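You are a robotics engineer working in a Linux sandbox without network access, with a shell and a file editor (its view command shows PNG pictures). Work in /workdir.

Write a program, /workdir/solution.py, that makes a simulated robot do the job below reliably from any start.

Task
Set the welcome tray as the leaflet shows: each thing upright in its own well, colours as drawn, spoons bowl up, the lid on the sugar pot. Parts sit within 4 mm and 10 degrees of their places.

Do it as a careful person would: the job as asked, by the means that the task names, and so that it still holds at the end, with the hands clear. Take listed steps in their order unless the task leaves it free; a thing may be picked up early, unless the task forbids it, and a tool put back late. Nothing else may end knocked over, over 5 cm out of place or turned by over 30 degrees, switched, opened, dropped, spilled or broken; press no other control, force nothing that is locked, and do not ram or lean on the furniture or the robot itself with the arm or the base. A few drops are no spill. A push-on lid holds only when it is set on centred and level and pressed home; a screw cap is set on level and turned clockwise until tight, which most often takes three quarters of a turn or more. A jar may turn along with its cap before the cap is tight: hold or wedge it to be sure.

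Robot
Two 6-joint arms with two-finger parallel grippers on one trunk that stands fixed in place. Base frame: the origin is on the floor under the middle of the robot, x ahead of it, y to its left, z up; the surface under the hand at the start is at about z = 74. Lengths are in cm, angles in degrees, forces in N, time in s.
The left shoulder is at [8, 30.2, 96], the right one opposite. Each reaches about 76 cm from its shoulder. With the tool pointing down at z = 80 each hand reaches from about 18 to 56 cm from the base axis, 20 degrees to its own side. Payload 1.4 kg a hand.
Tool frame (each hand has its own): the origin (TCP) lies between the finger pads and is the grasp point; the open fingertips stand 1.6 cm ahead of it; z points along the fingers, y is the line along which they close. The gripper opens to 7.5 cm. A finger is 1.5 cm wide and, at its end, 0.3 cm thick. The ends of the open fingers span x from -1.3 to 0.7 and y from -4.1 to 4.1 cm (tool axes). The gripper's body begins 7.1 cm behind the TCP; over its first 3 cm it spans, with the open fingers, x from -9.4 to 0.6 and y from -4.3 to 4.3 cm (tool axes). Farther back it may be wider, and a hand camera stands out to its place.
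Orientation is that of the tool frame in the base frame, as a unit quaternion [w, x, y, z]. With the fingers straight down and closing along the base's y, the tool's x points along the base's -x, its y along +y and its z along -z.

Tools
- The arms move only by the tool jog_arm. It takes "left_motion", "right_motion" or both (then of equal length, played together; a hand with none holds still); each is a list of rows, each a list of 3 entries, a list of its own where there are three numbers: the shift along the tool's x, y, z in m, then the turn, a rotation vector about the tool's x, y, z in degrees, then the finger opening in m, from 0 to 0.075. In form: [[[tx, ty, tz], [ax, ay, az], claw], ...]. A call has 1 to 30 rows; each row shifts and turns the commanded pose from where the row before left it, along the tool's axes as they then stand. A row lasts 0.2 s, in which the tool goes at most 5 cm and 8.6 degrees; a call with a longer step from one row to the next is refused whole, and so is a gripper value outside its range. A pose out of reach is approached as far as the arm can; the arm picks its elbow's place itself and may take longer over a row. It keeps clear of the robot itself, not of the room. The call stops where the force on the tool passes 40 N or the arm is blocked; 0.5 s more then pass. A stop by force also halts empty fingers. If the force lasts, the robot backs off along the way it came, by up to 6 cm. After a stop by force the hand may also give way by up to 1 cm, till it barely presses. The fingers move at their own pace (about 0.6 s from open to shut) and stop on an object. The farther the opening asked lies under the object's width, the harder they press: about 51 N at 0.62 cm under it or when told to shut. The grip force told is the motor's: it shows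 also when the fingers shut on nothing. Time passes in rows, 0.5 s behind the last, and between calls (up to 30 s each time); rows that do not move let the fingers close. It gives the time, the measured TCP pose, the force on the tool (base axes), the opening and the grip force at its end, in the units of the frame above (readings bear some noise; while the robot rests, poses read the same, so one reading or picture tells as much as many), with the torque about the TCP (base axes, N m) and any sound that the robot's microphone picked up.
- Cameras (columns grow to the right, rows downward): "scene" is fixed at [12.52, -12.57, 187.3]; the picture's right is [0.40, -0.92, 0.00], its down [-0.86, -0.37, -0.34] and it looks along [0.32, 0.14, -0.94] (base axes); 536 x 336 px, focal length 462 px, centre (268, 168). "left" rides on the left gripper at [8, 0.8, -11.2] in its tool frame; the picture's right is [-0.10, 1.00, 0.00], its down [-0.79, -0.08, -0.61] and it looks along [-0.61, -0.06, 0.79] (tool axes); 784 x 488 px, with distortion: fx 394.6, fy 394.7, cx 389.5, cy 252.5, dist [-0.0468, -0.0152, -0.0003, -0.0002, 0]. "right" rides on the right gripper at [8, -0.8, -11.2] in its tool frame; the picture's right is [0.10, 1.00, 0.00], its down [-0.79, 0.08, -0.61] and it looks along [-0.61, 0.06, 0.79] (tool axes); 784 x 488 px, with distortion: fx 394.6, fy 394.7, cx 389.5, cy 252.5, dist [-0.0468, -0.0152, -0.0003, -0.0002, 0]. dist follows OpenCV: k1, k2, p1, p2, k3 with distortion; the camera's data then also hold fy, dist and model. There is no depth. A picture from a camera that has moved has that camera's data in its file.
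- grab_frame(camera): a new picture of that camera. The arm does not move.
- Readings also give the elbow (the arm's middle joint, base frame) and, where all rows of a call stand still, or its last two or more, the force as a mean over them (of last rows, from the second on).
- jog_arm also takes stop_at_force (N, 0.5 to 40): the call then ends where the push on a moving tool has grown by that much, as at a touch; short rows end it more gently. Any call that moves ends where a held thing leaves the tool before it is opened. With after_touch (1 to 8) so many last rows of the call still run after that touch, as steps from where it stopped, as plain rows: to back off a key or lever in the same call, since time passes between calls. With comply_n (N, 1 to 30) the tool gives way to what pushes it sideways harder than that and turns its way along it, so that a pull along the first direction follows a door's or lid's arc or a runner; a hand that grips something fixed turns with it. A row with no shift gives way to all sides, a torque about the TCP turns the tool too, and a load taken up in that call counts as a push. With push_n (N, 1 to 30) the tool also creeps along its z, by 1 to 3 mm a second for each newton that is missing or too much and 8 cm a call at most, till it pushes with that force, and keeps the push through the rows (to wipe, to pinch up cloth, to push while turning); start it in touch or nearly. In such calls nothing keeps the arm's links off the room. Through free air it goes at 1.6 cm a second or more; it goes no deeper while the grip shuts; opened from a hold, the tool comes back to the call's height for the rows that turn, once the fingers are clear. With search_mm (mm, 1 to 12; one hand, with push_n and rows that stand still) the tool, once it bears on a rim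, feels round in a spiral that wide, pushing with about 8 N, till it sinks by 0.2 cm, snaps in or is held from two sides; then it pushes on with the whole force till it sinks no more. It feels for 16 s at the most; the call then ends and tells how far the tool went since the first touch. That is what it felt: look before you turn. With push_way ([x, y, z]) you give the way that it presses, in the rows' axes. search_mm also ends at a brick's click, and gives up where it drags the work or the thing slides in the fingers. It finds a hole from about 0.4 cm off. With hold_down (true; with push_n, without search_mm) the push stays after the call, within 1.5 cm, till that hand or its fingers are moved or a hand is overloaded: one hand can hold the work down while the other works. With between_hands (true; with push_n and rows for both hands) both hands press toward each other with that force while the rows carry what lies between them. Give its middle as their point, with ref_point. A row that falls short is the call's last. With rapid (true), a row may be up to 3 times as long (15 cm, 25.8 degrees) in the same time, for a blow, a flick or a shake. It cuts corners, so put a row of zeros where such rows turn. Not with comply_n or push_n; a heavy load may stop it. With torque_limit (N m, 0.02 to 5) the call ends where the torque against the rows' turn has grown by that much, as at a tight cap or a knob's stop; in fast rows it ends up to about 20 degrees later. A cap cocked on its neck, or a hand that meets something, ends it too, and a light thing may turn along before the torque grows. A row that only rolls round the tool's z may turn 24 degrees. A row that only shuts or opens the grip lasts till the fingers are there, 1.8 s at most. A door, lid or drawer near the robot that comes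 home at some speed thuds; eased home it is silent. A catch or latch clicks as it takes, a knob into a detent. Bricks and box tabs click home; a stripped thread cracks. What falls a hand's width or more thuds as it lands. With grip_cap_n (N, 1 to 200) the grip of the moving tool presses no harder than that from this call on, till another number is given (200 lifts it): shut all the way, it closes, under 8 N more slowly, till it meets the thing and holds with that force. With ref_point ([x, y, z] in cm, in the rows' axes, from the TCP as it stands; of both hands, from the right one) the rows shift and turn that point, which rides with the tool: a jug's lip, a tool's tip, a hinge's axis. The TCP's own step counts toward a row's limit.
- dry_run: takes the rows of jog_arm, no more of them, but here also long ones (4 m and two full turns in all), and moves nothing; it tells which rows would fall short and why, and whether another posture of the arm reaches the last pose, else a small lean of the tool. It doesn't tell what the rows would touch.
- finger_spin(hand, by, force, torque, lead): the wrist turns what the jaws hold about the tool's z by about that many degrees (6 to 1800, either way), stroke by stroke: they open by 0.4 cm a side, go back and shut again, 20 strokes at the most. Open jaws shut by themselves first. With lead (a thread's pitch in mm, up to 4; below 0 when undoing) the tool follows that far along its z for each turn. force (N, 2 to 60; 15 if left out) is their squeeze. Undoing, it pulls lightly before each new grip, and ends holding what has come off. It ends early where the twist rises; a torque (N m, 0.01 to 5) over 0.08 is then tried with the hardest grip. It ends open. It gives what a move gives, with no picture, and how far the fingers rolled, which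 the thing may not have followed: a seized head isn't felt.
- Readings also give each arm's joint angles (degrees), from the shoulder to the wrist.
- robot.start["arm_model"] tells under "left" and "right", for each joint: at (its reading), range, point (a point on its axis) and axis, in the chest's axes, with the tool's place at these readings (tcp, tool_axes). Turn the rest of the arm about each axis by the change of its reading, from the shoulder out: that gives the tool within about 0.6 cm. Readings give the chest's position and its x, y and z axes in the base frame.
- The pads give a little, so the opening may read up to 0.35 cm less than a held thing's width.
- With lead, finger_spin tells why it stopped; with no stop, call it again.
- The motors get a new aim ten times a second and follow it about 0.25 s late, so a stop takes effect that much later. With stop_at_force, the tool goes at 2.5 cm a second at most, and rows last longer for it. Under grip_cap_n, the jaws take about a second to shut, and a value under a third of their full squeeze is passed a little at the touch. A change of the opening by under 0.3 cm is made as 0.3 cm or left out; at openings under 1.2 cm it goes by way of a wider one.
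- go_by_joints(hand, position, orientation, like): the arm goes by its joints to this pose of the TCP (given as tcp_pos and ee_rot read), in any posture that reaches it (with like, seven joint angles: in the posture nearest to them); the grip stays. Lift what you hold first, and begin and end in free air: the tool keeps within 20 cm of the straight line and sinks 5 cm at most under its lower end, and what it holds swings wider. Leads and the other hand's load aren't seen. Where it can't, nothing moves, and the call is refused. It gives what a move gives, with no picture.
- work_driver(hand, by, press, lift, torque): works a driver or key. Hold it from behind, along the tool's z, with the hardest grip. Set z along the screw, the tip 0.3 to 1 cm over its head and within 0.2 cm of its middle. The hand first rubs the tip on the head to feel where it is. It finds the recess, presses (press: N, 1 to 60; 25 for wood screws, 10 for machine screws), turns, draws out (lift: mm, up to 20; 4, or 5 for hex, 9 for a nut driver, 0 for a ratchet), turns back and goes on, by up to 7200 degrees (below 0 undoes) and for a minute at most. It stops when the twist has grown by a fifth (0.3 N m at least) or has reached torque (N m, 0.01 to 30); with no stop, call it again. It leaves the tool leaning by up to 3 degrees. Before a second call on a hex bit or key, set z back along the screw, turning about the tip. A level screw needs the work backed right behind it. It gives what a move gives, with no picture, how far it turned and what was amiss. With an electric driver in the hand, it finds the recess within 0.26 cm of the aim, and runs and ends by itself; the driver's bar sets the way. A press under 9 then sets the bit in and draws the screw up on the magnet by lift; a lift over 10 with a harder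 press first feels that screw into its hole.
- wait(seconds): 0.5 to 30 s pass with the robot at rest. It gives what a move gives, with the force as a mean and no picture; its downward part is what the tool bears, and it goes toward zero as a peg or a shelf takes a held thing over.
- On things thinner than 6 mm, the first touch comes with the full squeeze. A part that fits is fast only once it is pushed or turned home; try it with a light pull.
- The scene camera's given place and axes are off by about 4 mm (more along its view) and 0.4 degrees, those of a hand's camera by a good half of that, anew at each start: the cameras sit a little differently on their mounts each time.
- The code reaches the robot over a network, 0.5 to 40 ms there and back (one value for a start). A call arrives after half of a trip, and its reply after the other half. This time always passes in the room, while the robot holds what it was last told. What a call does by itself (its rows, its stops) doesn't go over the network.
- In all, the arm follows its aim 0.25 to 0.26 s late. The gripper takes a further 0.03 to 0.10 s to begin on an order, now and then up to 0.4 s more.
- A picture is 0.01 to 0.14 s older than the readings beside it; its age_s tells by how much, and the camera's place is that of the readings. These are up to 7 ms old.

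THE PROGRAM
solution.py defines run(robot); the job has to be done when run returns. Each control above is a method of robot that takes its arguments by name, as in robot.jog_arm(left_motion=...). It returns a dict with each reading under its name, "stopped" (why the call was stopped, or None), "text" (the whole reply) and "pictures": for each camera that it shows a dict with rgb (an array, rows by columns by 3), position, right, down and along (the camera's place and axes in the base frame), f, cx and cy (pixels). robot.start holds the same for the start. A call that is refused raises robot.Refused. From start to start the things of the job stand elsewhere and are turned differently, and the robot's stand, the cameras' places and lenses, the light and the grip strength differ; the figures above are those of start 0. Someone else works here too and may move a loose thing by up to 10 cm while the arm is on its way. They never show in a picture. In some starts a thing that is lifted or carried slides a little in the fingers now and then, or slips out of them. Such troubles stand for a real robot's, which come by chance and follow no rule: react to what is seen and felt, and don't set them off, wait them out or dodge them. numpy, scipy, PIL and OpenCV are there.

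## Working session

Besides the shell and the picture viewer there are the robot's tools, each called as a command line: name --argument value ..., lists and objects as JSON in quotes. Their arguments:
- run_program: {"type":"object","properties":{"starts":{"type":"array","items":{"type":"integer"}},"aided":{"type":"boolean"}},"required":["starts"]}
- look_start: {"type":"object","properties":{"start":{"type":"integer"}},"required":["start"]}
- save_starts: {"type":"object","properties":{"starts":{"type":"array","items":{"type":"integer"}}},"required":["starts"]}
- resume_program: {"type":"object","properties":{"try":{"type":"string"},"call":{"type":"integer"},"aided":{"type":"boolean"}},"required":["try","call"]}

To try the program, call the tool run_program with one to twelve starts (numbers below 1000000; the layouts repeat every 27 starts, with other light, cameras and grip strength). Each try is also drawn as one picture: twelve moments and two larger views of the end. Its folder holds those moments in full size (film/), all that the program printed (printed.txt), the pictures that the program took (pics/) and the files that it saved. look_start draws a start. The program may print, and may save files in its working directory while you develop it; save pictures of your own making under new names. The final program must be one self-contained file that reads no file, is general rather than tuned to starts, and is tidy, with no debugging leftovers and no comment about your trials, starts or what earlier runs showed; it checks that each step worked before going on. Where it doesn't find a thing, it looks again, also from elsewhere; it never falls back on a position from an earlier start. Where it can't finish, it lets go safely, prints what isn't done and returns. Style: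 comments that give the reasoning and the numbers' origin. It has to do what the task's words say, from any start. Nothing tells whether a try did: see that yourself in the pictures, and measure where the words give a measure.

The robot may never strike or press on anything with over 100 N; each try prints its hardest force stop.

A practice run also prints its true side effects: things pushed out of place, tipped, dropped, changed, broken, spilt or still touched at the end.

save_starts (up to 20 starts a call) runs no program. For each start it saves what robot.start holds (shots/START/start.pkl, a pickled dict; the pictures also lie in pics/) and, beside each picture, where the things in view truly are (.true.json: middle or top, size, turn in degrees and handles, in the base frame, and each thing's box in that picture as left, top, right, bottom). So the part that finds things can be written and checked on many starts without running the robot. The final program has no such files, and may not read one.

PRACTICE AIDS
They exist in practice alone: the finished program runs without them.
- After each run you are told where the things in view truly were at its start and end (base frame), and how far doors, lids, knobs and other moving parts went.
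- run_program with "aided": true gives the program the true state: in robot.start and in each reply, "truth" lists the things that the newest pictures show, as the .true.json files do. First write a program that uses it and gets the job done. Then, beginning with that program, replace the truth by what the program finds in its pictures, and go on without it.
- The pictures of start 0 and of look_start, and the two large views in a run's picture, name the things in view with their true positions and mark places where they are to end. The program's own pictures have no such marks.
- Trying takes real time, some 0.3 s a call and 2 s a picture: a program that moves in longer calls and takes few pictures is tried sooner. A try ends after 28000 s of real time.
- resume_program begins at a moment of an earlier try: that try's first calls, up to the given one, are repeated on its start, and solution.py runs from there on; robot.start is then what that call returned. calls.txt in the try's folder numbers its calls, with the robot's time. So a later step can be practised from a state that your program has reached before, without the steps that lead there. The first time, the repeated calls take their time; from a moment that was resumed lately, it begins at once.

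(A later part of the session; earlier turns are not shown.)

View /tmp/a.png

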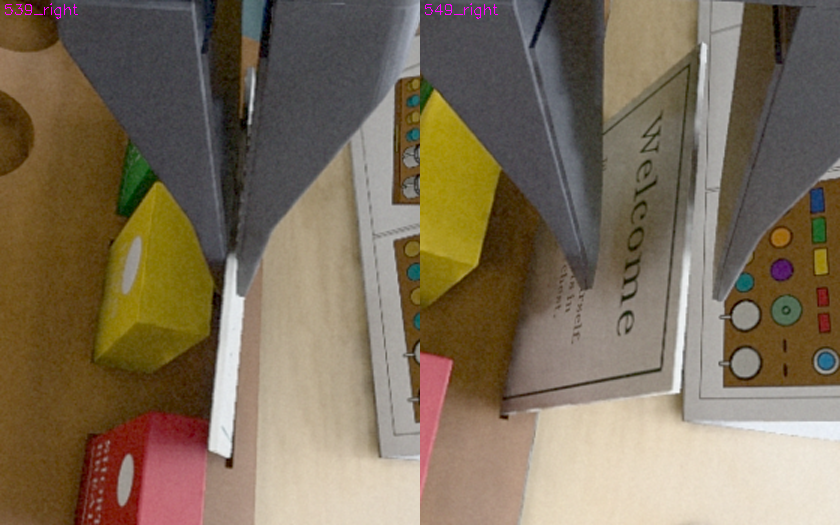

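```bash
cd /workdir; wc -l src/*.py; cat src/40_things.py
```

```text
   197 src/10_geometry.py
   180 src/20_world.py
    80 src/22_colours.py
   104 src/25_kinds.py
   251 src/30_camera.py
   418 src/40_things.py
   416 src/50_arm.py
   241 src/55_plan.py
   736 src/60_job.py
  2623 total


# ------------------------------------------------------------------------ finding and measuring

FIXED = [(solid, np.eye(4), -0.1) for solid in FURNITURE]


def lowered(kind, poses):
    """The poses moved up or down until the thing just touches the ground."""
    points = apply(poses, kind.bumpers)
    return shift(z=(ground_height(points) - points[..., 2]).max(-1)) @ poses


def support(kind, poses, views, count):
    """The evidence for each pose, summed over its silhouettes, and their area; both in square cm."""
    points = apply(poses, kind.points[:count]).astype(np.float32)
    areas = kind.areas[:count] * (SKIN / count)
    exposed = points[..., 2] > ground_height(points, TOPS) - 0.1
    total = area = 0
    for view in views:
        sight = view.eye - apply(poses[0], kind.middle)
        own = unit(sight) @ poses[:, :3, :3]
        weight = np.maximum(own @ areas.T, 0) * kind.bare[(own @ SIGHTS.T).argmax(1), :count] * exposed
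        weight *= min(30 / np.linalg.norm(sight), 1)
        codes = lookup(view.codes, view.project(points))
        total = total + (EVIDENCE[kind.colours[:count], codes] * weight).sum(1)
        area = area + ((codes != BLANK) * weight).sum(1)
    return total, area


def best_views(views, centre, size, most, least=0.3):
    """The views that show most of a ball, and the `least` share of it, from near by and from different sides."""
    ball = centre + size * grid(*[(-0.6, 0, 0.6)] * 3)
    sights = np.array([view.eye - centre for view in views])
    merit = np.array([np.mean(lookup(view.codes, view.project(ball)) != BLANK) for view in views])
    merit = merit * (merit > least) / np.maximum(np.linalg.norm(sights, axis=1), 20) ** 2
    chosen = []
    while len(chosen) < most and merit.max() > 0:
        k = merit.argmax()
        chosen.append(views[k])
        merit *= np.clip(angle_between(sights, sights[k]) / 30 + 0.2, 0, 1)
        merit[k] = 0
    return chosen


def search_pose(kind, spot, views, rng):
    """The pose near a spot that the colours support best: a random search for each way of lying."""
    def placed(xy, spin):
        return lowered(kind, shift(xy[:, 0], xy[:, 1]) @ spin @ shift(*-kind.middle))

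    results = []
    for rest in kind.rests[not kind.stands:]:
        turns = kind.symmetry > 0 or abs(rest[2, 2]) < 0.9
        count = 500 if turns else 80
        xy = spot[:2] + rng.normal(0, 0.4 * kind.size, (count, 2))
        spin = turn(Z, rng.uniform(0, 360, count)) @ rest
        order = np.argsort(-support(kind, placed(xy, spin), views, 80)[0])[:12]
        xy, spin = xy[order], spin[order]
        for scale in (1, 0.6, 0.35, 0.2):
            parent = np.arange(120) % len(xy)
            moves = scale * (np.arange(120) >= len(xy))
            xy = xy[parent] + rng.normal(0, 0.6, (120, 2)) * moves[:, None]
            flips = 180 * (rng.random(120) < 0.25 * (moves > 0))
            spin = turn(Z, turns * (rng.normal(0, 25, 120) * moves + flips)) @ spin[parent]
            poses = placed(xy, spin)
            scores = support(kind, poses, views, int(110 / scale))[0]
            order = np.argsort(-scores)[:int(2 + 6 * scale)]
            xy, spin = xy[order], spin[order]
        results.append(poses[order[0]])
        # Astride an edge of the mat, the tray or a well a thing leans, by up to some 25 degrees.
        around = np.c_[xy[0] + 0.8 * kind.size * grid((-1, 1), (-1, 1)), np.zeros(4)]
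        if inside(xy[0], TRAY) or np.ptp(ground_height(around)) > 0:
            for scale in (1, 0.7, 0.45, 0.3, 0.2):
                parent = np.arange(200) % len(xy)
                moves = scale * (np.arange(200) >= len(xy))[:, None]
                xy = xy[parent] + rng.normal(0, 0.5, (200, 2)) * moves
                wobble = np.tile(np.eye(4), (200, 1, 1))
                wobble[:, :3, :3] = Rotation.from_rotvec(rng.normal(0, 14, (200, 3)) * moves, degrees=True).as_matrix()
                spin = wobble @ spin[parent]
                poses = placed(xy, spin)
                order = np.argsort(-support(kind, poses, views, int(110 / scale))[0])[:5]
                xy, spin = xy[order], spin[order]
            results.append(poses[order[0]])
    return np.array(results)


def outline(kind, pose, view, blockers):
    """Visible points on the silhouettes of a thing's solids: place, direction along, outward, colour."""
    parts = []
    for solid in kind.outlined:
        corners = apply(pose, solid.corners)
        local = (corners - view.eye) @ view.pose[:3, :3]
        flat = (local[:, :2] / np.maximum(local[:, 2:], 0.1)).astype(np.float32)
        ring = corners[cv2.convexHull(flat * 400, returnPoints=False)[:, 0]]
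        sides = np.roll(ring, -1, 0) - ring
        lengths = np.linalg.norm(np.cross(sides, unit(ring - view.eye)), axis=1) + 1e-9
        ends = np.cumsum(lengths)
        pitch = local[:, 2].mean() / 110          # some 3.5 pixels
        marks = np.arange(pitch / 2, ends[-1], pitch)
        k = np.searchsorted(ends, marks)
        points = ring[k] + sides[k] * (1 - (ends[k] - marks) / lengths[k])[:, None]
        outward = unit(np.cross(sides[k], points - view.eye))
        outward *= np.sign(((points - corners.mean(0)) * outward).sum(1))[:, None]
        seen = view.sees(points, [(s, pose, 0.02) for s in kind.solids if s is not solid] + blockers)
        parts.append([a[seen] for a in (points, unit(sides[k]), outward, np.full(len(k), COLOURS.index(solid.colour)))])
    return [np.concatenate(column) for column in zip(*parts)]


def outline_edges(kind, pose, view, blockers, span):
    """Seeks a thing's outline in a view: the misses in pixels, their derivative and their weights."""
    points, along, outward, colours = outline(kind, pose, view, blockers)
    if len(points) < 8:
        return np.zeros(0), np.zeros((0, 6)), np.zeros(0)

    def strength(change, spots, across):
        """An edge counts for more where the thing's colour lies inside it and not outside."""
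        inner, outer = (view.evidence(colours[:, None], spots + k * across[:, None]) for k in (-2, 2.5))
        return np.linalg.norm(change, axis=-1) * np.clip(0.5 + 0.3 * inner - 0.25 * outer, 0.15, 1)

    found, across, weight = view.edges(points, along, outward, span, strength)
    return *view.linearise(points, apply(pose, kind.middle), found, across), weight


def fit_outline(kind, guess, doubt, views, blockers, reach=0.5):
    """Fits a pose to the edges within `reach` cm of its outline in the views.

    `doubt` is the covariance of the guess, about the thing's middle.  Gives the pose, its
    covariance and the share of the visible outline that lies on an edge.
    """
    centred = start = guess @ shift(*kind.middle)
    firm = inv(doubt)
    blockers = [b for b in blockers if b[2] < 0 or np.linalg.norm(b[1][:2, 3] - guess[:2, 3]) < 22]
    scale = [view.lens.focal[0] / np.linalg.norm(view.eye - start[:3, 3]) for view in views]
    for width in narrowing(np.clip(reach * max(scale), 3, 22)) + [2.5]:
        information, pull, hits = firm.copy(), firm @ between(centred, start), []
        for view, pixels_per_cm in zip(views, scale):
            span = max(width * pixels_per_cm / max(scale), 2.5)
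            miss, slope, weight = outline_edges(kind, centred @ shift(*-kind.middle), view, blockers, span)
            w = robust(miss, weight, span)
            # Blur and rounded edges may shift a whole outline in or out, by half a pixel or so.
            swell = slope.T @ w / (w.sum() + 1 / 0.5 ** 2)
            information += slope.T * w @ slope - np.outer(swell, slope.T @ w)
            pull -= slope.T * w @ miss - swell * (w @ miss)
            hits.append((abs(miss) < 1.3) * np.minimum(weight * 5, 1))
        centred = nudge(centred, np.linalg.solve(information, pull))
    # A near view has many more points than a far one, but should not outvote it.
    votes = [min(len(h), 50) for h in hits]
    share = sum(vote * h.mean() for vote, h in zip(votes, hits) if vote) / max(sum(votes), 30)
    return centred @ shift(*-kind.middle), inv(information), share


def levelled(kind, pose):
    """The pose set flat on the ground in the nearest way of lying, and by what angle it was turned."""
    options = []
    for rest in kind.rests:
        up = rest[2, :3]                  # the thing's own direction that points up when it lies so
        here = pose[2, :3]
        for k in range(kind.symmetry or 1):
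            spin = 360 * k / kind.symmetry if kind.symmetry else np.degrees(np.arctan2(here[1], here[0]) - np.arctan2(up[1], up[0]))
            options.append(pose[:3, :3] @ turn(Z, spin)[:3, :3] @ up)
    up = max(options, key=lambda u: u[2])
    angle = angle_between(up, Z)
    centred = nudge(pose @ shift(*kind.middle), np.r_[0, 0, 0, unit(np.cross(up, Z)) * angle])
    return lowered(kind, centred @ shift(*-kind.middle)), angle


RESTING = spread((1, 1, 0.03), (0.2, 0.2, 15))


def downhill(kind, pose):
    """If the thing stands so near a step in the ground that it may lean, the direction of that; else zero."""
    points = np.concatenate([apply(pose, kind.bumpers) + d for d in grid((-0.4, 0.4), (-0.4, 0.4), [0])])
    heights = ground_height(points)
    return unit((heights.mean() - heights) @ points * (1, 1, 0)) if np.ptp(heights) > 0 else np.zeros(3)


def measure(kind, guess, views, blockers, reach=0.5):
    """The pose of a thing at rest, and the share of its outline that fits."""
    pose, _, share = fit_outline(kind, guess, spread(0.6, 10), views, blockers, reach)
    flat, angle = levelled(kind, pose)
    leans = downhill(kind, pose).any()
    if angle < (8 if leans else 25):
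        flat, _, flat_share = fit_outline(kind, flat, RESTING, views, blockers, 0.3)
        if angle < 3 or flat_share > share - (0.04 if leans else 0.4):
            return flat, flat_share
    return pose, share


def best_heading(kind, pose, views, known):
    """A cup's pose turned to where its handle shows beside it; the glossy wall itself tells little.

    Before or behind the cup the handle gives no evidence, so a `known` heading has a start of 1 square cm.
    """
    angles = np.arange(-180, 180, 4)
    poses = pose @ turn(Z, angles)
    scores = support(HANDLE, poses, [view.without([(kind.solids[0], pose, 0.15)]) for view in views], 400)[0]
    return poses[(sum(np.roll(scores, k) for k in (-1, 0, 0, 1)) / 4 + known * np.exp(-(angles / 20) ** 2)).argmax()]


def end_for_end(kind, pose):
    return pose @ shift(*kind.middle) @ turn(Y, 180) @ shift(*-kind.middle)


def lid_contrast(pose, views):
    """At how many more places round a lying jar its lid is brighter than its foot than the other way round."""
    ring = turn(Z, np.arange(0, 360, 10))[:, :3, 0] * 2
    ends = apply(pose, np.array([ring + 3.95 * Z, ring + 0.45 * Z]))
    votes = 0
    for view in views:
        pixels = view.project(ends)
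        seen = (angle_between(ring @ pose[:3, :3].T, view.eye - ends[0]) < 60) & (lookup(view.codes, pixels) != BLANK).all(0)
        lid, foot = lookup(view.rgb.max(-1), pixels).astype(float)
        votes += np.sign(lid - foot)[seen].sum()
    return votes


def dot_contrast(kind, pose, views, blockers):
    """The evidence for a carton's dot being where this pose has it: 1 for each plain sight, -0.4 for each plain miss."""
    votes = 0
    for disc, view in itertools.product(kind.outlined[1:], views):
        ring = apply(pose, disc.corners[:32])
        centre = ring.mean(0)
        inner, outer = (centre + scale * (ring - centre) for scale in (0.5, 1.4))
        seen = view.sees(inner, blockers + [(kind.hull, pose, 0)]) & view.sees(outer, blockers)
        if seen.sum() > 12:
            # White is paler than any of the cartons, in shade as in light.
            colours = [sample(view.rgb, view.project(points[None, seen]))[0] + 5.0 for points in (inner, outer)]
            within, around = (np.median(rgb.min(1) / rgb.max(1)) for rgb in colours)
            radius = np.linalg.norm(view.project(ring) - view.project(centre), axis=1).min()
            votes += np.interp(within - around, (0.04, 0.24), (-0.4, 1)) * np.interp(radius, (1, 5), (0, 1)) * seen.mean()
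    return votes


def border_contrast(poses, view):
    """For each pose of the card, how plainly its printed border is darker than the paper on both sides."""
    square = grid([0], *[np.linspace(-1, 1, 10)] * 2)
    square = square[abs(square).max(1) == 1]
    face = 0.1 * X * np.sign((view.eye - poses[0, :3, 3]) @ poses[0, :3, 0]) + 5.25 * Z
    pixels = [view.project(apply(poses, face + square * (0, 4.1 + off, 4.85 + off))) for off in (-0.22, 0, 0.22)]
    inner, line, outer = (lookup(view.rgb.mean(-1), p) for p in pixels)
    return (np.clip((np.minimum(inner, outer) - line) / (line + 10), 0, 0.15) * lookup(view.free, pixels[1])).sum(1)


def seats_near(name, point, reach):
    return [seat for seat, (pose, _) in SEATS.items() if sort_of(seat) == name and np.linalg.norm(pose[:2, 3] - point[:2]) < reach]


def settle(name, guess, views, blockers, reach, known):
    """The thing as the views show it near a guess, with how well its outline and its colours fit."""
    kind = KINDS[name]
    thing = Thing(name, guess)
    if name == "cup":
        thing.pose = best_heading(kind, measure(kind, guess, views, blockers, reach)[0], views, known)
    thing.pose, thing.share = measure(kind, thing.pose, views, blockers, reach)
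    # A carton goes into its well on its head, too, but is not seated then.
    on_head = kind.dotted and guess[2, 2] < -0.9
    if on_head:
        thing.pose = end_for_end(kind, thing.pose)
    for seat in seats_near(name, guess[:3, 3], 1.8) if guess[2, 2] > 0.9 or on_head else ():
        heading = np.degrees(np.arctan2(*(inv(SEATS[seat][0]) @ thing.pose)[1::-1, 0]))
        if kind.symmetry and name != "cup":
            heading = 180 * round(heading / 180) * kind.stands
        # The play of a well is 1 mm; a flat thing leans in its slot, by 3.3 degrees or so.
        carry = lever(kind.middle)
        doubt = carry @ spread(0.12, (1.2, 1.2, 3) if kind.stands else 3) @ carry.T
        starts = SEATS[seat][0] @ turn(Y, np.array([0] if kind.stands else [0, 3.3, -3.3])) @ turn(Z, heading)
        pose, _, share = max((fit_outline(kind, start, doubt, views, blockers, 0.4) for start in starts), key=lambda fit: fit[2])
        # A thing that is caught on the rim is higher by half the well's depth, or both leans and is higher.
        off = thing.centre - apply(pose, kind.middle)
        alike = np.linalg.norm(off[:2]) < 0.5 and off[2] < (0.35 if angle_between(thing.pose[:3, 2], Z) < 8 else 0.1)
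        if share > thing.share - 0.12 or alike or not (kind.stands or thing.share > 0.75):
            thing.pose, thing.share, thing.seat = pose, share, seat
    if on_head:
        thing.pose, thing.seat = end_for_end(kind, thing.pose), None
    (thing.evidence,), (thing.shown,) = support(kind, thing.pose[None], views, SKIN)
    return thing


def examine(name, guess, views, blockers, reach=0.5, known=False):
    """As `settle`, but jars and cartons are also tried end for end, which their outlines hardly tell."""
    def flipped():
        return settle(name, end_for_end(thing.kind, thing.pose), views, blockers, reach, known)

    thing = settle(name, guess, views, blockers, reach, known)
    if "jam" in name and thing.pose[2, 2] < 0.7 and lid_contrast(thing.pose, views) < 0:
        return flipped()
    if thing.kind.dotted and (dots := dot_contrast(thing.kind, thing.pose, views, blockers)) < 0.5:
        other = flipped()
        # What was known before counts for something, and so does standing upright.
        if dot_contrast(thing.kind, other.pose, views, blockers) > dots + 0.3 * known + 0.3 * thing.pose[2, 2]:
            return other
    return thing


def reconsider(thing, views, blockers):
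    """A thing that doesn't plainly stand, in whichever way of leaning or lying fits clearly better.

    Colours hardly tell a squat thing's ends from its sides, so all attitudes are tried on its outline.
    """
    def merit(other):
        # Things stand more often than they lie, and seldom on their heads.
        return other.share + other.colour / 2 + np.interp(other.pose[2, 2], (-1, 0, 1), (-0.25, 0, 0.05)) + 0.05 * (other is thing)

    kind, stands, guesses = thing.kind, thing.pose[2, 2] > 0.7, []
    if thing.seat:
        return thing
    way = downhill(kind, thing.pose)
    if stands and thing.share < 0.75 and way.any():
        # It is the top that was seen best, so that stays where it is.
        top = levelled(kind, thing.pose)[0] @ shift(z=kind.height)
        guesses += [lowered(kind, nudge(top, np.r_[0, 0, 0, angle * np.cross(Z, way)]) @ shift(z=-kind.height)) for angle in (14, 23)]
    if not (kind.symmetry or stands and thing.share > 0.55):
        attitudes = [np.eye(4), *turn(Z, np.arange(0, 360, 30)) @ kind.rests[1], *kind.rests[2:]]
        poses = lowered(kind, shift(*thing.centre) @ attitudes @ shift(*-kind.middle))
        fits = [fit_outline(kind, pose, RESTING, views, blockers, 0.6) for pose in poses]
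        guesses += [pose for pose, _, share in fits[:1] + sorted(fits[1:], key=lambda fit: -fit[2])[:4] if share > 0.45]
    return max([thing] + [examine(thing.name, pose, views, blockers, known=True) for pose in guesses], key=merit)


def identify(name, spot, views, blockers, rng):
    """The likeliest pose of a named thing near a spot, as a Thing with its merit; None if it isn't there."""
    kind = KINDS[name]
    poses = search_pose(kind, spot, views, rng)
    total, area = support(kind, poses, views, SKIN)
    guesses = list(poses[(total > 0.8 * total.max()) & (total > 0.15 * (area + 5))])
    best = None
    for guess in guesses + [SEATS[seat][0] for seat in seats_near(name, spot, 4)]:
        thing = examine(name, guess, views, blockers)
        # Things stand far more often than they lie, and lie far more often than they stand on their heads.
        thing.merit = thing.evidence / len(views) * (0.5 + thing.share) * np.interp(thing.pose[2, 2], (-1, 0, 0.8), (0.75, 0.92, 1))
        if inside(thing.centre, TABLE) and thing.colour > 0.1 and thing.share > 0.25 and (not best or thing.merit > best.merit):
            best = thing
    return best


class Thing:
    def __init__(self, name, pose, seat=None):
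        self.name, self.kind, self.pose = name, KINDS[name], pose
        self.seat = seat                  # the well or slot in which it stands
        self.doubted = False              # whether it has had to be looked at from elsewhere
        self.share = 0.0                  # of its outline that lies on edges
        self.evidence = self.shown = 0.0  # for its colours, and the area that they were seen on

    @property
    def colour(self):
        return self.evidence / (self.shown + 4)

    @property
    def centre(self):
        return apply(self.pose, self.kind.middle)

    def blockers(self, grow=0.1):
        return [(solid, self.pose, grow) for solid in self.kind.solids]

    def prisms(self):
        """For each solid the circle or the rectangle round its plan, whichever is smaller."""
        for solid in self.kind.solids:
            corners = apply(self.pose, solid.corners)
            plan, top = corners[:, :2].astype(np.float32), corners[:, 2].max()
            middle, radius = cv2.minEnclosingCircle(plan)
            centre, (a, b), heading = cv2.minAreaRect(plan)
            yield (*middle, 0, 0, 0, radius, top) if np.pi * radius ** 2 < a * b else (*centre, heading, a / 2, b / 2, 0, top)


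def find_things(missing, views, known, rng):
    """Looks in the views for the named things, apart from the known ones; gives those it finds."""
    missing, found = list(missing), []
    xs, ys = (np.arange(low, high, 0.6) for low, high in TABLE)
    voxels = grid(xs, ys, (0.7, 1.9, 3.1, 4.3))
    voxels[:, 2] += ground_height(voxels, TOPS)
    pixels = [view.project(voxels).astype(np.float32) for view in views]
    for _ in range(3):
        others = [b for thing in known + found for b in thing.blockers(0.15)]
        rest = [view.without(others) for view in views]
        codes = np.array([lookup(view.codes, p) for view, p in zip(rest, pixels)])
        sightings = (codes != BLANK).sum(0)
        spots = []
        for name in dict.fromkeys(missing):
            colours = np.unique(KINDS[name].colours[:8])
            # A point inside a thing shows one of its colours in every picture.
            heat = (EVIDENCE[colours].max(0)[codes].sum(0) / (sightings + 1)).reshape(len(xs), len(ys), -1)
            heat = cv2.GaussianBlur(np.maximum(heat, 0).sum(-1).astype(np.float32), None, 1.3)
            peaks = np.argwhere((heat == cv2.dilate(heat, np.ones((7, 7)))) & (heat > 0.12))
            peaks = sorted(peaks, key=lambda p: -heat[tuple(p)])[:missing.count(name) + 3]
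            spots += [(name, np.array([xs[i], ys[j], MAT_Z + 2])) for i, j in peaks]
        offers = []
        for name, spot in spots:
            shown = best_views(rest, spot, 3, 6)
            offers.append(identify(name, spot, shown, others + FIXED, rng) if len(shown) >= 2 else None)
        # Of the offers for one place the one that explains most wins; of the places, the clearest.
        winners = []
        for thing in sorted(filter(None, offers), key=lambda t: -t.merit):
            if not any(overlap(thing, other) for other in known + found + winners):
                winners.append(thing)
        before = len(found)
        for thing in sorted(winners, key=lambda t: -t.colour * t.share):
            if thing.name in missing:
                found.append(thing)
                missing.remove(thing.name)
        if not missing or len(found) == before:
            break
    for k, thing in enumerate(found):
        others = [b for other in known + found if other is not thing for b in other.blockers()]
        shown = best_views([view.without(others) for view in views], thing.centre, thing.kind.size, 6)
        if shown:
            found[k] = reconsider(examine(thing.name, thing.pose, shown, others + FIXED), shown, others + FIXED)
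    return found


def overlap(a, b):
    """Whether two things reach into each other by more than the pictures' errors explain."""
    if np.linalg.norm(a.centre - b.centre) > a.kind.size + b.kind.size:
        return False
    for first, second in ((a, b), (b, a)):
        points = apply(inv(second.pose) @ first.pose, np.vstack([first.kind.bumpers, first.kind.middle]))
        if (second.kind.hull.depth(points) > 0.5).any():
            return True
    return False
```

```bash
cd /workdir; sed -n 1,380p src/60_job.py
```

```text
# ------------------------------------------------------------------------------------- the job

PRESS = 0.5             # how far the aim leads when setting down: about 2.5 N
PINCH = 9.0             # N; a grip so light that the card can turn into line with it


class Job:
    def __init__(self, robot):
        self.robot, self.rng = robot, np.random.default_rng(0)
        # Till the tray is found, it is taken to stand in the middle of where it may.
        self.arms = [Arm(robot, name, shift(-48, 12)) for name in ("right", "left")]
        self.arms[0].other, self.arms[1].other = self.arms[::-1]
        self.things = []
        self.last_seen = None               # where a thing went missing, till it has been looked for

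    # ---- what is known

    @property
    def missing(self):
        names = [sort_of(step) for step in STEPS]
        for thing in self.things:
            names.remove(thing.name)
        return names

    @property
    def undone(self):
        return [step for step in STEPS if not self.placed(step)]

    def placed(self, step):
        """The thing that fulfils a step.  A cup's well is round, so its handle needs a check of its own."""
        return next((t for t in self.things if t.seat == step and (t.name != "cup" or angle_between(t.pose[:3, 0], -X) < 9)), None)

    def at_rest(self, *without):
        return [t for t in self.things if t not in without and all(t is not arm.load for arm in self.arms)]

    def blockers(self, *without):
        return FIXED + [b for thing in self.at_rest(*without) for b in thing.blockers()]

    def room(self, *without, blind=False):
        """What the hands must keep clear of.  `blind` allows for the tallest thing at any spot."""
        prisms = [prism(*PLATFORM[:2], PLATFORM[2] + 1.5, self.arms[0].base), prism(*MAT, MAT_Z), prism(*TRAY, TRAY_Z),
                  prism(*RACK, RACK_Z), prism(*CLOTHS)]
        prisms += [p for thing in self.at_rest(*without) for p in thing.prisms()]
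        return Obstacles(prisms + [prism(*TABLE, 87.0)] * blind)

    def lose(self, thing):
        self.things.remove(thing)
        self.last_seen = thing.centre

    # ---- travelling

    def go(self, arm, joints, room):
        path = route(arm, arm.joints, joints, room, arm.balls())
        if path is None or not arm.allows(path):
            return False
        arm.follow(path)
        return True

    def park(self, arm):
        """Off to the arm's own side, out of the other's way and of the pictures; if the other bars the way, it goes first."""
        for mover, column in itertools.product((arm, arm.other, arm), ([50, 27, 27, 80, 0, 0], [60, 32, 30, 70, 0, 0])):
            if not (arm.parked or mover.parked):
                joints = from_column(column) * (SIDE[mover.name], 1, 1, 1, 1, 1)
                mover.parked = self.go(mover, joints, self.room(blind=bool(self.missing)))
        if not arm.parked:
            raise Trouble(f"the {arm.name} arm finds no way to its side")

    # ---- looking

    def perches(self, arm, count):
        """Random postures high over everything, and the camera's poses in them."""
        column = self.rng.uniform([-85, 14, 14, 55, -40, -112], [35, 51, 36, 120, 40, 112], (4 * count, 6))
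        joints = from_column(column * (SIDE[arm.name], 1, 1, 1, 1, 1))
        joints = joints[arm.slack(joints) > 3]
        joints = joints[self.room(blind=True).clearance(arm.pose_at(joints), hand_balls(FULLY_OPEN)[::3]) > 1.9][:count]
        return joints, arm.pose_at(joints) @ arm.mount

    def outlooks(self, arm, points):
        """Postures to look from, their cameras' places, and how well each shows each point."""
        joints, cameras = self.perches(arm, 1200)
        rays = points - cameras[:, None, :3, 3]
        free = arm.lens.free_mask(arm.mount, FULLY_OPEN, margin=22)
        quality = lookup(free, arm.lens.project(rays @ cameras[:, :3, :3])).astype(float)
        # Far and flat views count for less, and those over the platform's edge for nothing.
        quality *= np.minimum(36 / np.linalg.norm(rays, axis=-1), 1) ** 2 * np.clip((62 - angle_between(rays, -Z)) / 22, 0, 1)
        crossing = apply(inv(arm.base), points + rays / rays[..., 2:] * (PLATFORM[2] - points[:, 2:]))
        return joints, cameras[:, :3, 3], quality * (crossing[..., 0] > PLATFORM[0][1] + 1)

    def perch(self, arm, joints, merit):
        """Goes to the posture of most merit that can be reached; gives its number, or None."""
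        arm.opening = FULLY_OPEN
        return next((k for k in np.argsort(-merit)[:40] if merit[k] > 0 and self.go(arm, joints[k], self.room(blind=True))), None)

    def look_from(self, arm, joints, merit):
        k = self.perch(arm, joints, merit)
        if k is None:
            raise Trouble(f"the {arm.name} arm finds no way to look")
        return k, arm.look(self.blockers())

    def calibrate(self, arm):
        """Views of the whole tray from very different postures bring out the joints' errors."""
        joints, _, quality = self.outlooks(arm, grid(np.arange(-10.0, 11, 2.5), np.arange(-17.5, 18, 2.5), [TRAY_Z]))
        shows, views = quality.mean(1), []
        apart = np.full(len(joints), 150.0)
        while arm.calibration.sightings < 4:
            if len(views) == 12:
                raise Trouble(f"the {arm.name} camera does not make out the tray")
            k, view = self.look_from(arm, joints, shows ** 2 * apart)
            apart = np.minimum(apart, np.linalg.norm((joints - joints[k]) * (1, 1, 1, 1, 1.5, 0.5), axis=1))
            views.append(view)
        return views

    def cover(self, arm, points, need, most):
        """Looks till each point has been seen as often as `need` says, which it counts down."""
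        joints, eyes, quality = self.outlooks(arm, points)
        views = []
        while len(views) < most:
            gain = np.minimum(quality, need).sum(1)
            if gain.max() < 0.012 * len(points):
                break
            self.park(arm.other)
            k, view = self.look_from(arm, joints, gain / (1 + abs(joints - arm.joints).max(1) / 400))
            need -= np.minimum(quality[k], need)
            quality *= np.clip(np.linalg.norm(eyes - eyes[k], axis=1) / 12, 0, 1)[:, None]
            views.append(view)
        return views

    def watch(self, centre, radius, most):
        """Views of a round part of the table from several sides; the nearer arm takes the first ones."""
        points = grid(*[np.arange(low, high, 2.5) for low, high in TABLE], [TRAY_Z])
        distance = np.linalg.norm(points[:, :2] - centre[:2], axis=1)
        points = points[distance < distance.min() + radius]
        need, views = np.full(len(points), 2.5), []
        for arm in sorted(self.arms, key=lambda a: np.linalg.norm(a.calibration.foot[:2, 3] - centre[:2])):
            if need.mean() > 0.6:
                views += self.cover(arm, points, need, most)
        return views

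    def locate_tray(self):
        """Finds the tray in the scene camera's picture; if need be with the arms out of the way."""
        picture = self.robot.start["pictures"]["scene"]
        for _ in range(3):
            base = find_tray(picture)
            if base is not None:
                for arm in self.arms:
                    arm.calibration = Calibration(base @ arm.foot_in_base)
                return
            for arm in self.arms:
                self.park(arm)
            picture = self.robot.grab_frame(camera="scene")["pictures"]["scene"]
        raise Trouble("the tray is not in sight")

    def survey(self):
        """Calibrates both arms and finds all the things."""
        points = grid(*[np.arange(low, high, 3) for low, high in TABLE], [TRAY_Z])
        points = points[~inside(points, TRAY, -1) & (points[:, 0] < MAT[0][1] + 1)]
        views = []
        for arm in self.arms:
            self.park(arm.other)
            own = points[points[:, 1] * SIDE[arm.name] > -3]
            new = self.calibrate(arm) + self.cover(arm, own, np.full(len(own), 2.0), 9)
            arm.find_fingers(new)
            for view in new:
                arm.realign(view, self.blockers())
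            views += new
        self.things = [Thing(sort_of(slot), SEATS[slot][0], slot) for slot in SLOTS]
        for thing in self.at_rest():
            self.confirm(thing, views)
        self.things += find_things(self.missing, views, self.things, self.rng)
        if self.missing:
            self.search()

    def search(self):
        """Looks for the missing things: round the spot where one went missing, then everywhere."""
        areas = [(self.last_seen, 15, 4)] * (self.last_seen is not None) + [(np.zeros(2), 100, 9)]
        views = []
        for area in areas:
            views += self.watch(*area)
            for thing in self.at_rest():
                if not thing.seat:
                    self.confirm(thing, views)
            self.things += find_things(self.missing, views, self.things, self.rng)
            self.last_seen = None
            if not self.missing:
                return

    def confirm(self, thing, views):
        """Measures a thing anew.  True if it is there, False if it is gone, None if the views can't tell."""
        # The lid hides most of the pot, and vouches for it.
        if thing.seat == "pot" and self.placed("lid"):
            return None
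        under = self.placed("pot") if thing.seat == "lid" else None
        others = [b for other in self.at_rest(thing, under) if np.linalg.norm(other.centre - thing.centre) < 25 for b in other.blockers()]
        views = best_views([view.without(others) for view in views], thing.centre, 0.7 * thing.kind.size, 4, 0.45)
        if not views:
            return None
        blockers = self.blockers(thing)
        seen = reconsider(examine(thing.name, thing.pose, views, blockers, 0.7, known=True), views, blockers)
        # Glossy things mirror their surroundings, so a good outline is enough; a fair one needs the colours too.
        if seen.share + max(seen.colour, seen.colour / 4) > 0.6 and seen.share > 0.3:
            thing.pose, thing.seat = seen.pose, seen.seat
            return True
        if seen.share + seen.colour < (0.1 if thing.seat else 0.35) and seen.shown > 0.3 * thing.kind.size ** 2:
            self.lose(thing)
            return False
        return None

    def review(self, thing, views):
        """Whether a thing is seen where the hand is going; raises Trouble if it or a neighbour is gone."""
        near = [other for other in self.at_rest(thing) if not other.seat and np.linalg.norm(other.centre - thing.centre) < 12]
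        found = {other: self.confirm(other, views) for other in [thing] + near}
        for other, there in found.items():
            if there is False:
                raise Trouble(f"the {other.name} is not where it was")
        return found[thing]

    def call_witness(self, arm):
        """Brings the other arm's camera to where it sees the held thing from a second side, if it can.

        The hand's own camera rides with the thing, so it tells little about its distance and its swivel.
        """
        other = arm.other
        other.opening = FULLY_OPEN
        points = apply(arm.tool @ arm.hold, arm.load.kind.points[:30])
        centre = points.mean(0)
        joints, cameras = self.perches(other, 6000)
        free = other.lens.free_mask(other.mount, FULLY_OPEN, margin=15)

        def framed(spots):
            return lookup(free, other.lens.project((spots - cameras[:, None, :3, 3]) @ cameras[:, :3, :3])).mean(1)

        # The thing has to be in the picture now and once it is down, and so should be some landmarks.
        rays = centre - cameras[:, :3, 3]
        parallax = np.linalg.norm(np.cross(unit(rays), unit(centre - (arm.tool @ arm.mount)[:3, 3])), axis=1)
        area = np.maximum(-unit(rays) @ (arm.tool @ arm.hold)[:3, :3] @ arm.load.kind.areas.T, 0).sum(1)
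        merit = (framed(np.r_[points, points - 3.5 * Z]) ** 8 * np.clip(framed(LANDMARKS[::20, :3]), 0.05, 0.3) * area
                 * (parallax / np.maximum(np.linalg.norm(rays, axis=1), 25)) ** 2)
        merit[np.argsort(-merit)[500:]] = 0
        # The working arm needs room to rise, too.
        work = np.array([arm.raised(arm.joints, height) for height in (-4, 0, 4, 8)])
        busy, likely = np.vstack([arm.bulk(q) for q in work[1::2]]), np.nonzero(merit)[0]
        blockers = [(PLATE, arm.base, 0.8)] + arm.fingers() + [b for b in self.blockers() if np.linalg.norm(b[1][:2, 3] - centre[:2]) < 14]
        for k, gap in zip(likely, other.apart(joints[likely], work)):
            eye = cameras[k, :3, 3]
            hidden = (np.linalg.norm(np.cross(busy[:, None, :3] - eye, unit(points - eye)), axis=-1) < busy[:, 3:]).any(0)
            for solid, pose, grow in blockers if gap > 3 else ():
                hidden |= solid.hides(pose, eye, points, grow)
            merit[k] *= (gap > 3) * max(0.8 - hidden.mean(), 0) ** 2
        self.perch(other, joints, merit)

    def look_on(self):
        """Views by the arms that are at work."""
        return [arm.look(self.blockers()) for arm in self.arms if not arm.parked]

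    def view_load(self, arm):
        """Views in which the fingers are not masked out, and all that may hide the thing between them."""
        views = [view.without([]) for view in self.look_on()]
        for view in views:
            view.free = view.with_fingers
        return views, self.blockers() + arm.fingers() + arm.other.fingers()

    def check_load(self, arm, bumped=False):
        """Looks, and measures how the thing lies between the fingers; gives whether it has slid.

        A thing that has `bumped` on a rim has likely swivelled, so less evidence is asked for that.
        """
        views, blockers = self.view_load(arm)
        thing, tool, before = arm.load, arm.tool, arm.hold
        axes = np.kron(np.eye(2), tool[:3, :3])

        def fit(hold, slide, swivel):
            """The pads fix the thing across them; it may slide between them and swivel about their axis."""
            carry = lever(apply(tool @ hold, thing.kind.middle) - apply(tool, PAD)) @ axes
            doubt = carry @ spread((slide, 0.05, slide), (1, swivel, 1)) @ carry.T
            pose, _, share = fit_outline(thing.kind, tool @ hold, doubt, views, blockers, 0.5)
            return share, inv(tool) @ pose

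        def slid(slides, swivels, hinge=0):
            x, z, swivel = grid(slides, slides, swivels).T
            return shift(PAD[0] + x, 0, PAD[2] + z) @ turn(X, hinge) @ turn(Y, swivel) @ shift(*-PAD) @ before

        def bordered(holds):
            pinched = (holds @ shift(z=10.5))[:, 2, 3] < FINGER[0, 0] + 0.1
            return holds[np.argmax(pinched * border_contrast(tool @ holds, views[arm is self.arms[0]]))]

        # The outline is easily mistaken for an edge inside it, such as that of a bright top.
        if thing.name == "card" and len(views) > 1:
            # A card that is pinched by its very top may hinge there, but that needs good evidence.
            fits = [fit(bordered(slid(np.arange(-1.2, 1.3, 0.15), np.arange(-10, 11), hinge)), 0.1, 1.5) for hinge in range(-4, 5, 2)]
            thing.share, hold = max(fits, key=lambda result: result[0] - abs(result[1][1, 3]) / 4)
        else:
            starts = [before @ shift(z=up) for up in (0, 0.4, -0.4)] + list(slid([0], [-18, -9, 9, 18])) * bumped
            fits = [fit(start, *((0.2, 3) if len(views) > 1 else (0.04, 0.5))) for start in starts]
            handicaps = [0, 0.15, 0.15] + [0.05 if len(views) > 1 else 0.2] * 4
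            thing.share, hold = fits[np.argmax([share - handicap for (share, _), handicap in zip(fits, handicaps)])]
        if thing.share < 0.8:
            holds = slid(np.arange(-1.5, 1.6, 0.5), np.arange(-42, 43, 7))
            likeliest = holds[np.argsort(-support(thing.kind, tool @ holds, views, 200)[0])[:4]]
            # A capsule may also have been mistaken end for end.
            flipped = [end_for_end(thing.kind, before)] * ("capsule" in thing.name)
            share, other = max((fit(start, 0.4, 6) for start in [before, *likeliest, *flipped]), key=lambda result: result[0])
            if share > max(thing.share + 0.3 / len(views), 0.5):
                thing.share, hold = share, other
        if thing.kind.dotted and (dots := dot_contrast(thing.kind, tool @ hold, views, blockers)) < 0.5:
            share, other = fit(end_for_end(thing.kind, hold), 0.3, 3)
            if dot_contrast(thing.kind, tool @ other, views, blockers) > max(dots + 0.6, 0.3):
                thing.share, hold = share, other
        if thing.share > 0.3:
            arm.hold = hold
        thing.pose = tool @ arm.hold
        change = between(shift(*-PAD) @ before, shift(*-PAD) @ arm.hold)
        return np.linalg.norm(change[:3]) > 0.7 or np.linalg.norm(change[3:]) > 6

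    # ---- handling

    def plans(self, step, tried):
        """Plans for a step, the cheapest first; after them plans that clear a neighbour out of the way."""
        goal = SEATS[step][0].copy()
        if step == "lid":
            goal[:2, 3] = (goal[:2, 3] + self.placed("pot").pose[:2, 3]) / 2
        things = [t for t in self.things if t.name == sort_of(step) and not (t.seat in STEPS and t.seat != step)]
        in_the_well = [t for t in self.at_rest(self.placed("pot")) if np.linalg.norm(t.centre[:2] - goal[:2, 3]) < 3 and t.seat in (None, step)]
        if any(t in things for t in in_the_well):
            things = [t for t in things if t in in_the_well]
        elif in_the_well:
            yield self.clearing(in_the_well[0], in_the_well[0], tried)
        yield from sorted((Plan(t, [goal], step, self.arms, self.room(t), tried) for t in things), key=lambda plan: plan.cost)
        for thing in things:
            near = sorted((t for t in self.at_rest(thing) if t.kind.stands and np.linalg.norm(t.centre - thing.centre) < 14),
                          key=lambda t: np.linalg.norm(t.centre - thing.centre) + 6 * bool(t.seat))[:5]
            for group in [[other] for other in near] + [near]:
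                if np.isfinite(Plan(thing, [goal], step, self.arms, self.room(thing, *group), tried).cost):
                    yield from (self.clearing(other, thing, tried) for other in group)

    def clearing(self, other, thing, tried):
        """A plan that stands another thing well away from one that it hinders."""
        spots = [pose for pose in resting_places(other, self.room()) if pose[2, 2] > 0.9 and np.linalg.norm(pose[:3, 3] - thing.centre) > 13]
        return Plan(other, spots[:40], None, self.arms, self.room(other), tried)

    def first_move(self, plan):
        """The rows of the plan's best first move whose ends the arm is really allowed to reach, if any."""
        for _ in range(25):
            if not np.isfinite(plan.cost):
                break
            take, leave = plan.first_move()
            arm = self.arms[take["arm"]]
            self.park(arm.other)
            for row in (take, leave):
                over = arm.raised(row["joints"], 6)
                path = route(arm, arm.joints, over, plan.room, hand_balls(plan.grips["span"][take["grip"]] + TAKE))
                if path is None or not arm.allows(np.vstack([path, np.linspace(over, row["joints"], 4)])):
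                    plan.forbid(row)
                    break
            else:
                return take, leave
        return None

    def widest(self, tool, thing, least):
        """An opening for the fingers round a thing: up to 1 cm more than the least, where there is room."""
        openings = np.minimum(least + np.array([0, 0.35, 0.7, 1.0]), FULLY_OPEN)
        gaps = self.room(thing).clearance(np.array([tool] * 4), hand_balls(openings))
        return openings[gaps >= np.minimum((openings - least) / 2 + 0.4, gaps[0])].max()

    def approach(self, arm, thing, pose, grip):
        """Brings the open hand over a thing, measuring it on the way; gives the tool's pose for the grip."""
        tool, before = pose @ grip["tool"], thing.pose
        arm.opening = self.widest(tool, thing, grip["span"] + TAKE)
        clear = headroom(tool, thing, 0.9)
        # The first look is from above the tallest thing, in case one has been moved here.
        views = []
        for height in (max(MAT_Z + 9 - tool[2, 3], clear) + 3, clear):
            if not self.go(arm, arm.raised(arm.solve(tool), height), self.room()):
                raise Trouble(f"no way to the {thing.name}")
            views.append(arm.look(self.blockers()))
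            # The card is seen edge-on from here; its slot tells more than the picture.
            if thing.name == "card" and thing.seat:
                continue
            seen = self.review(thing, views)
```

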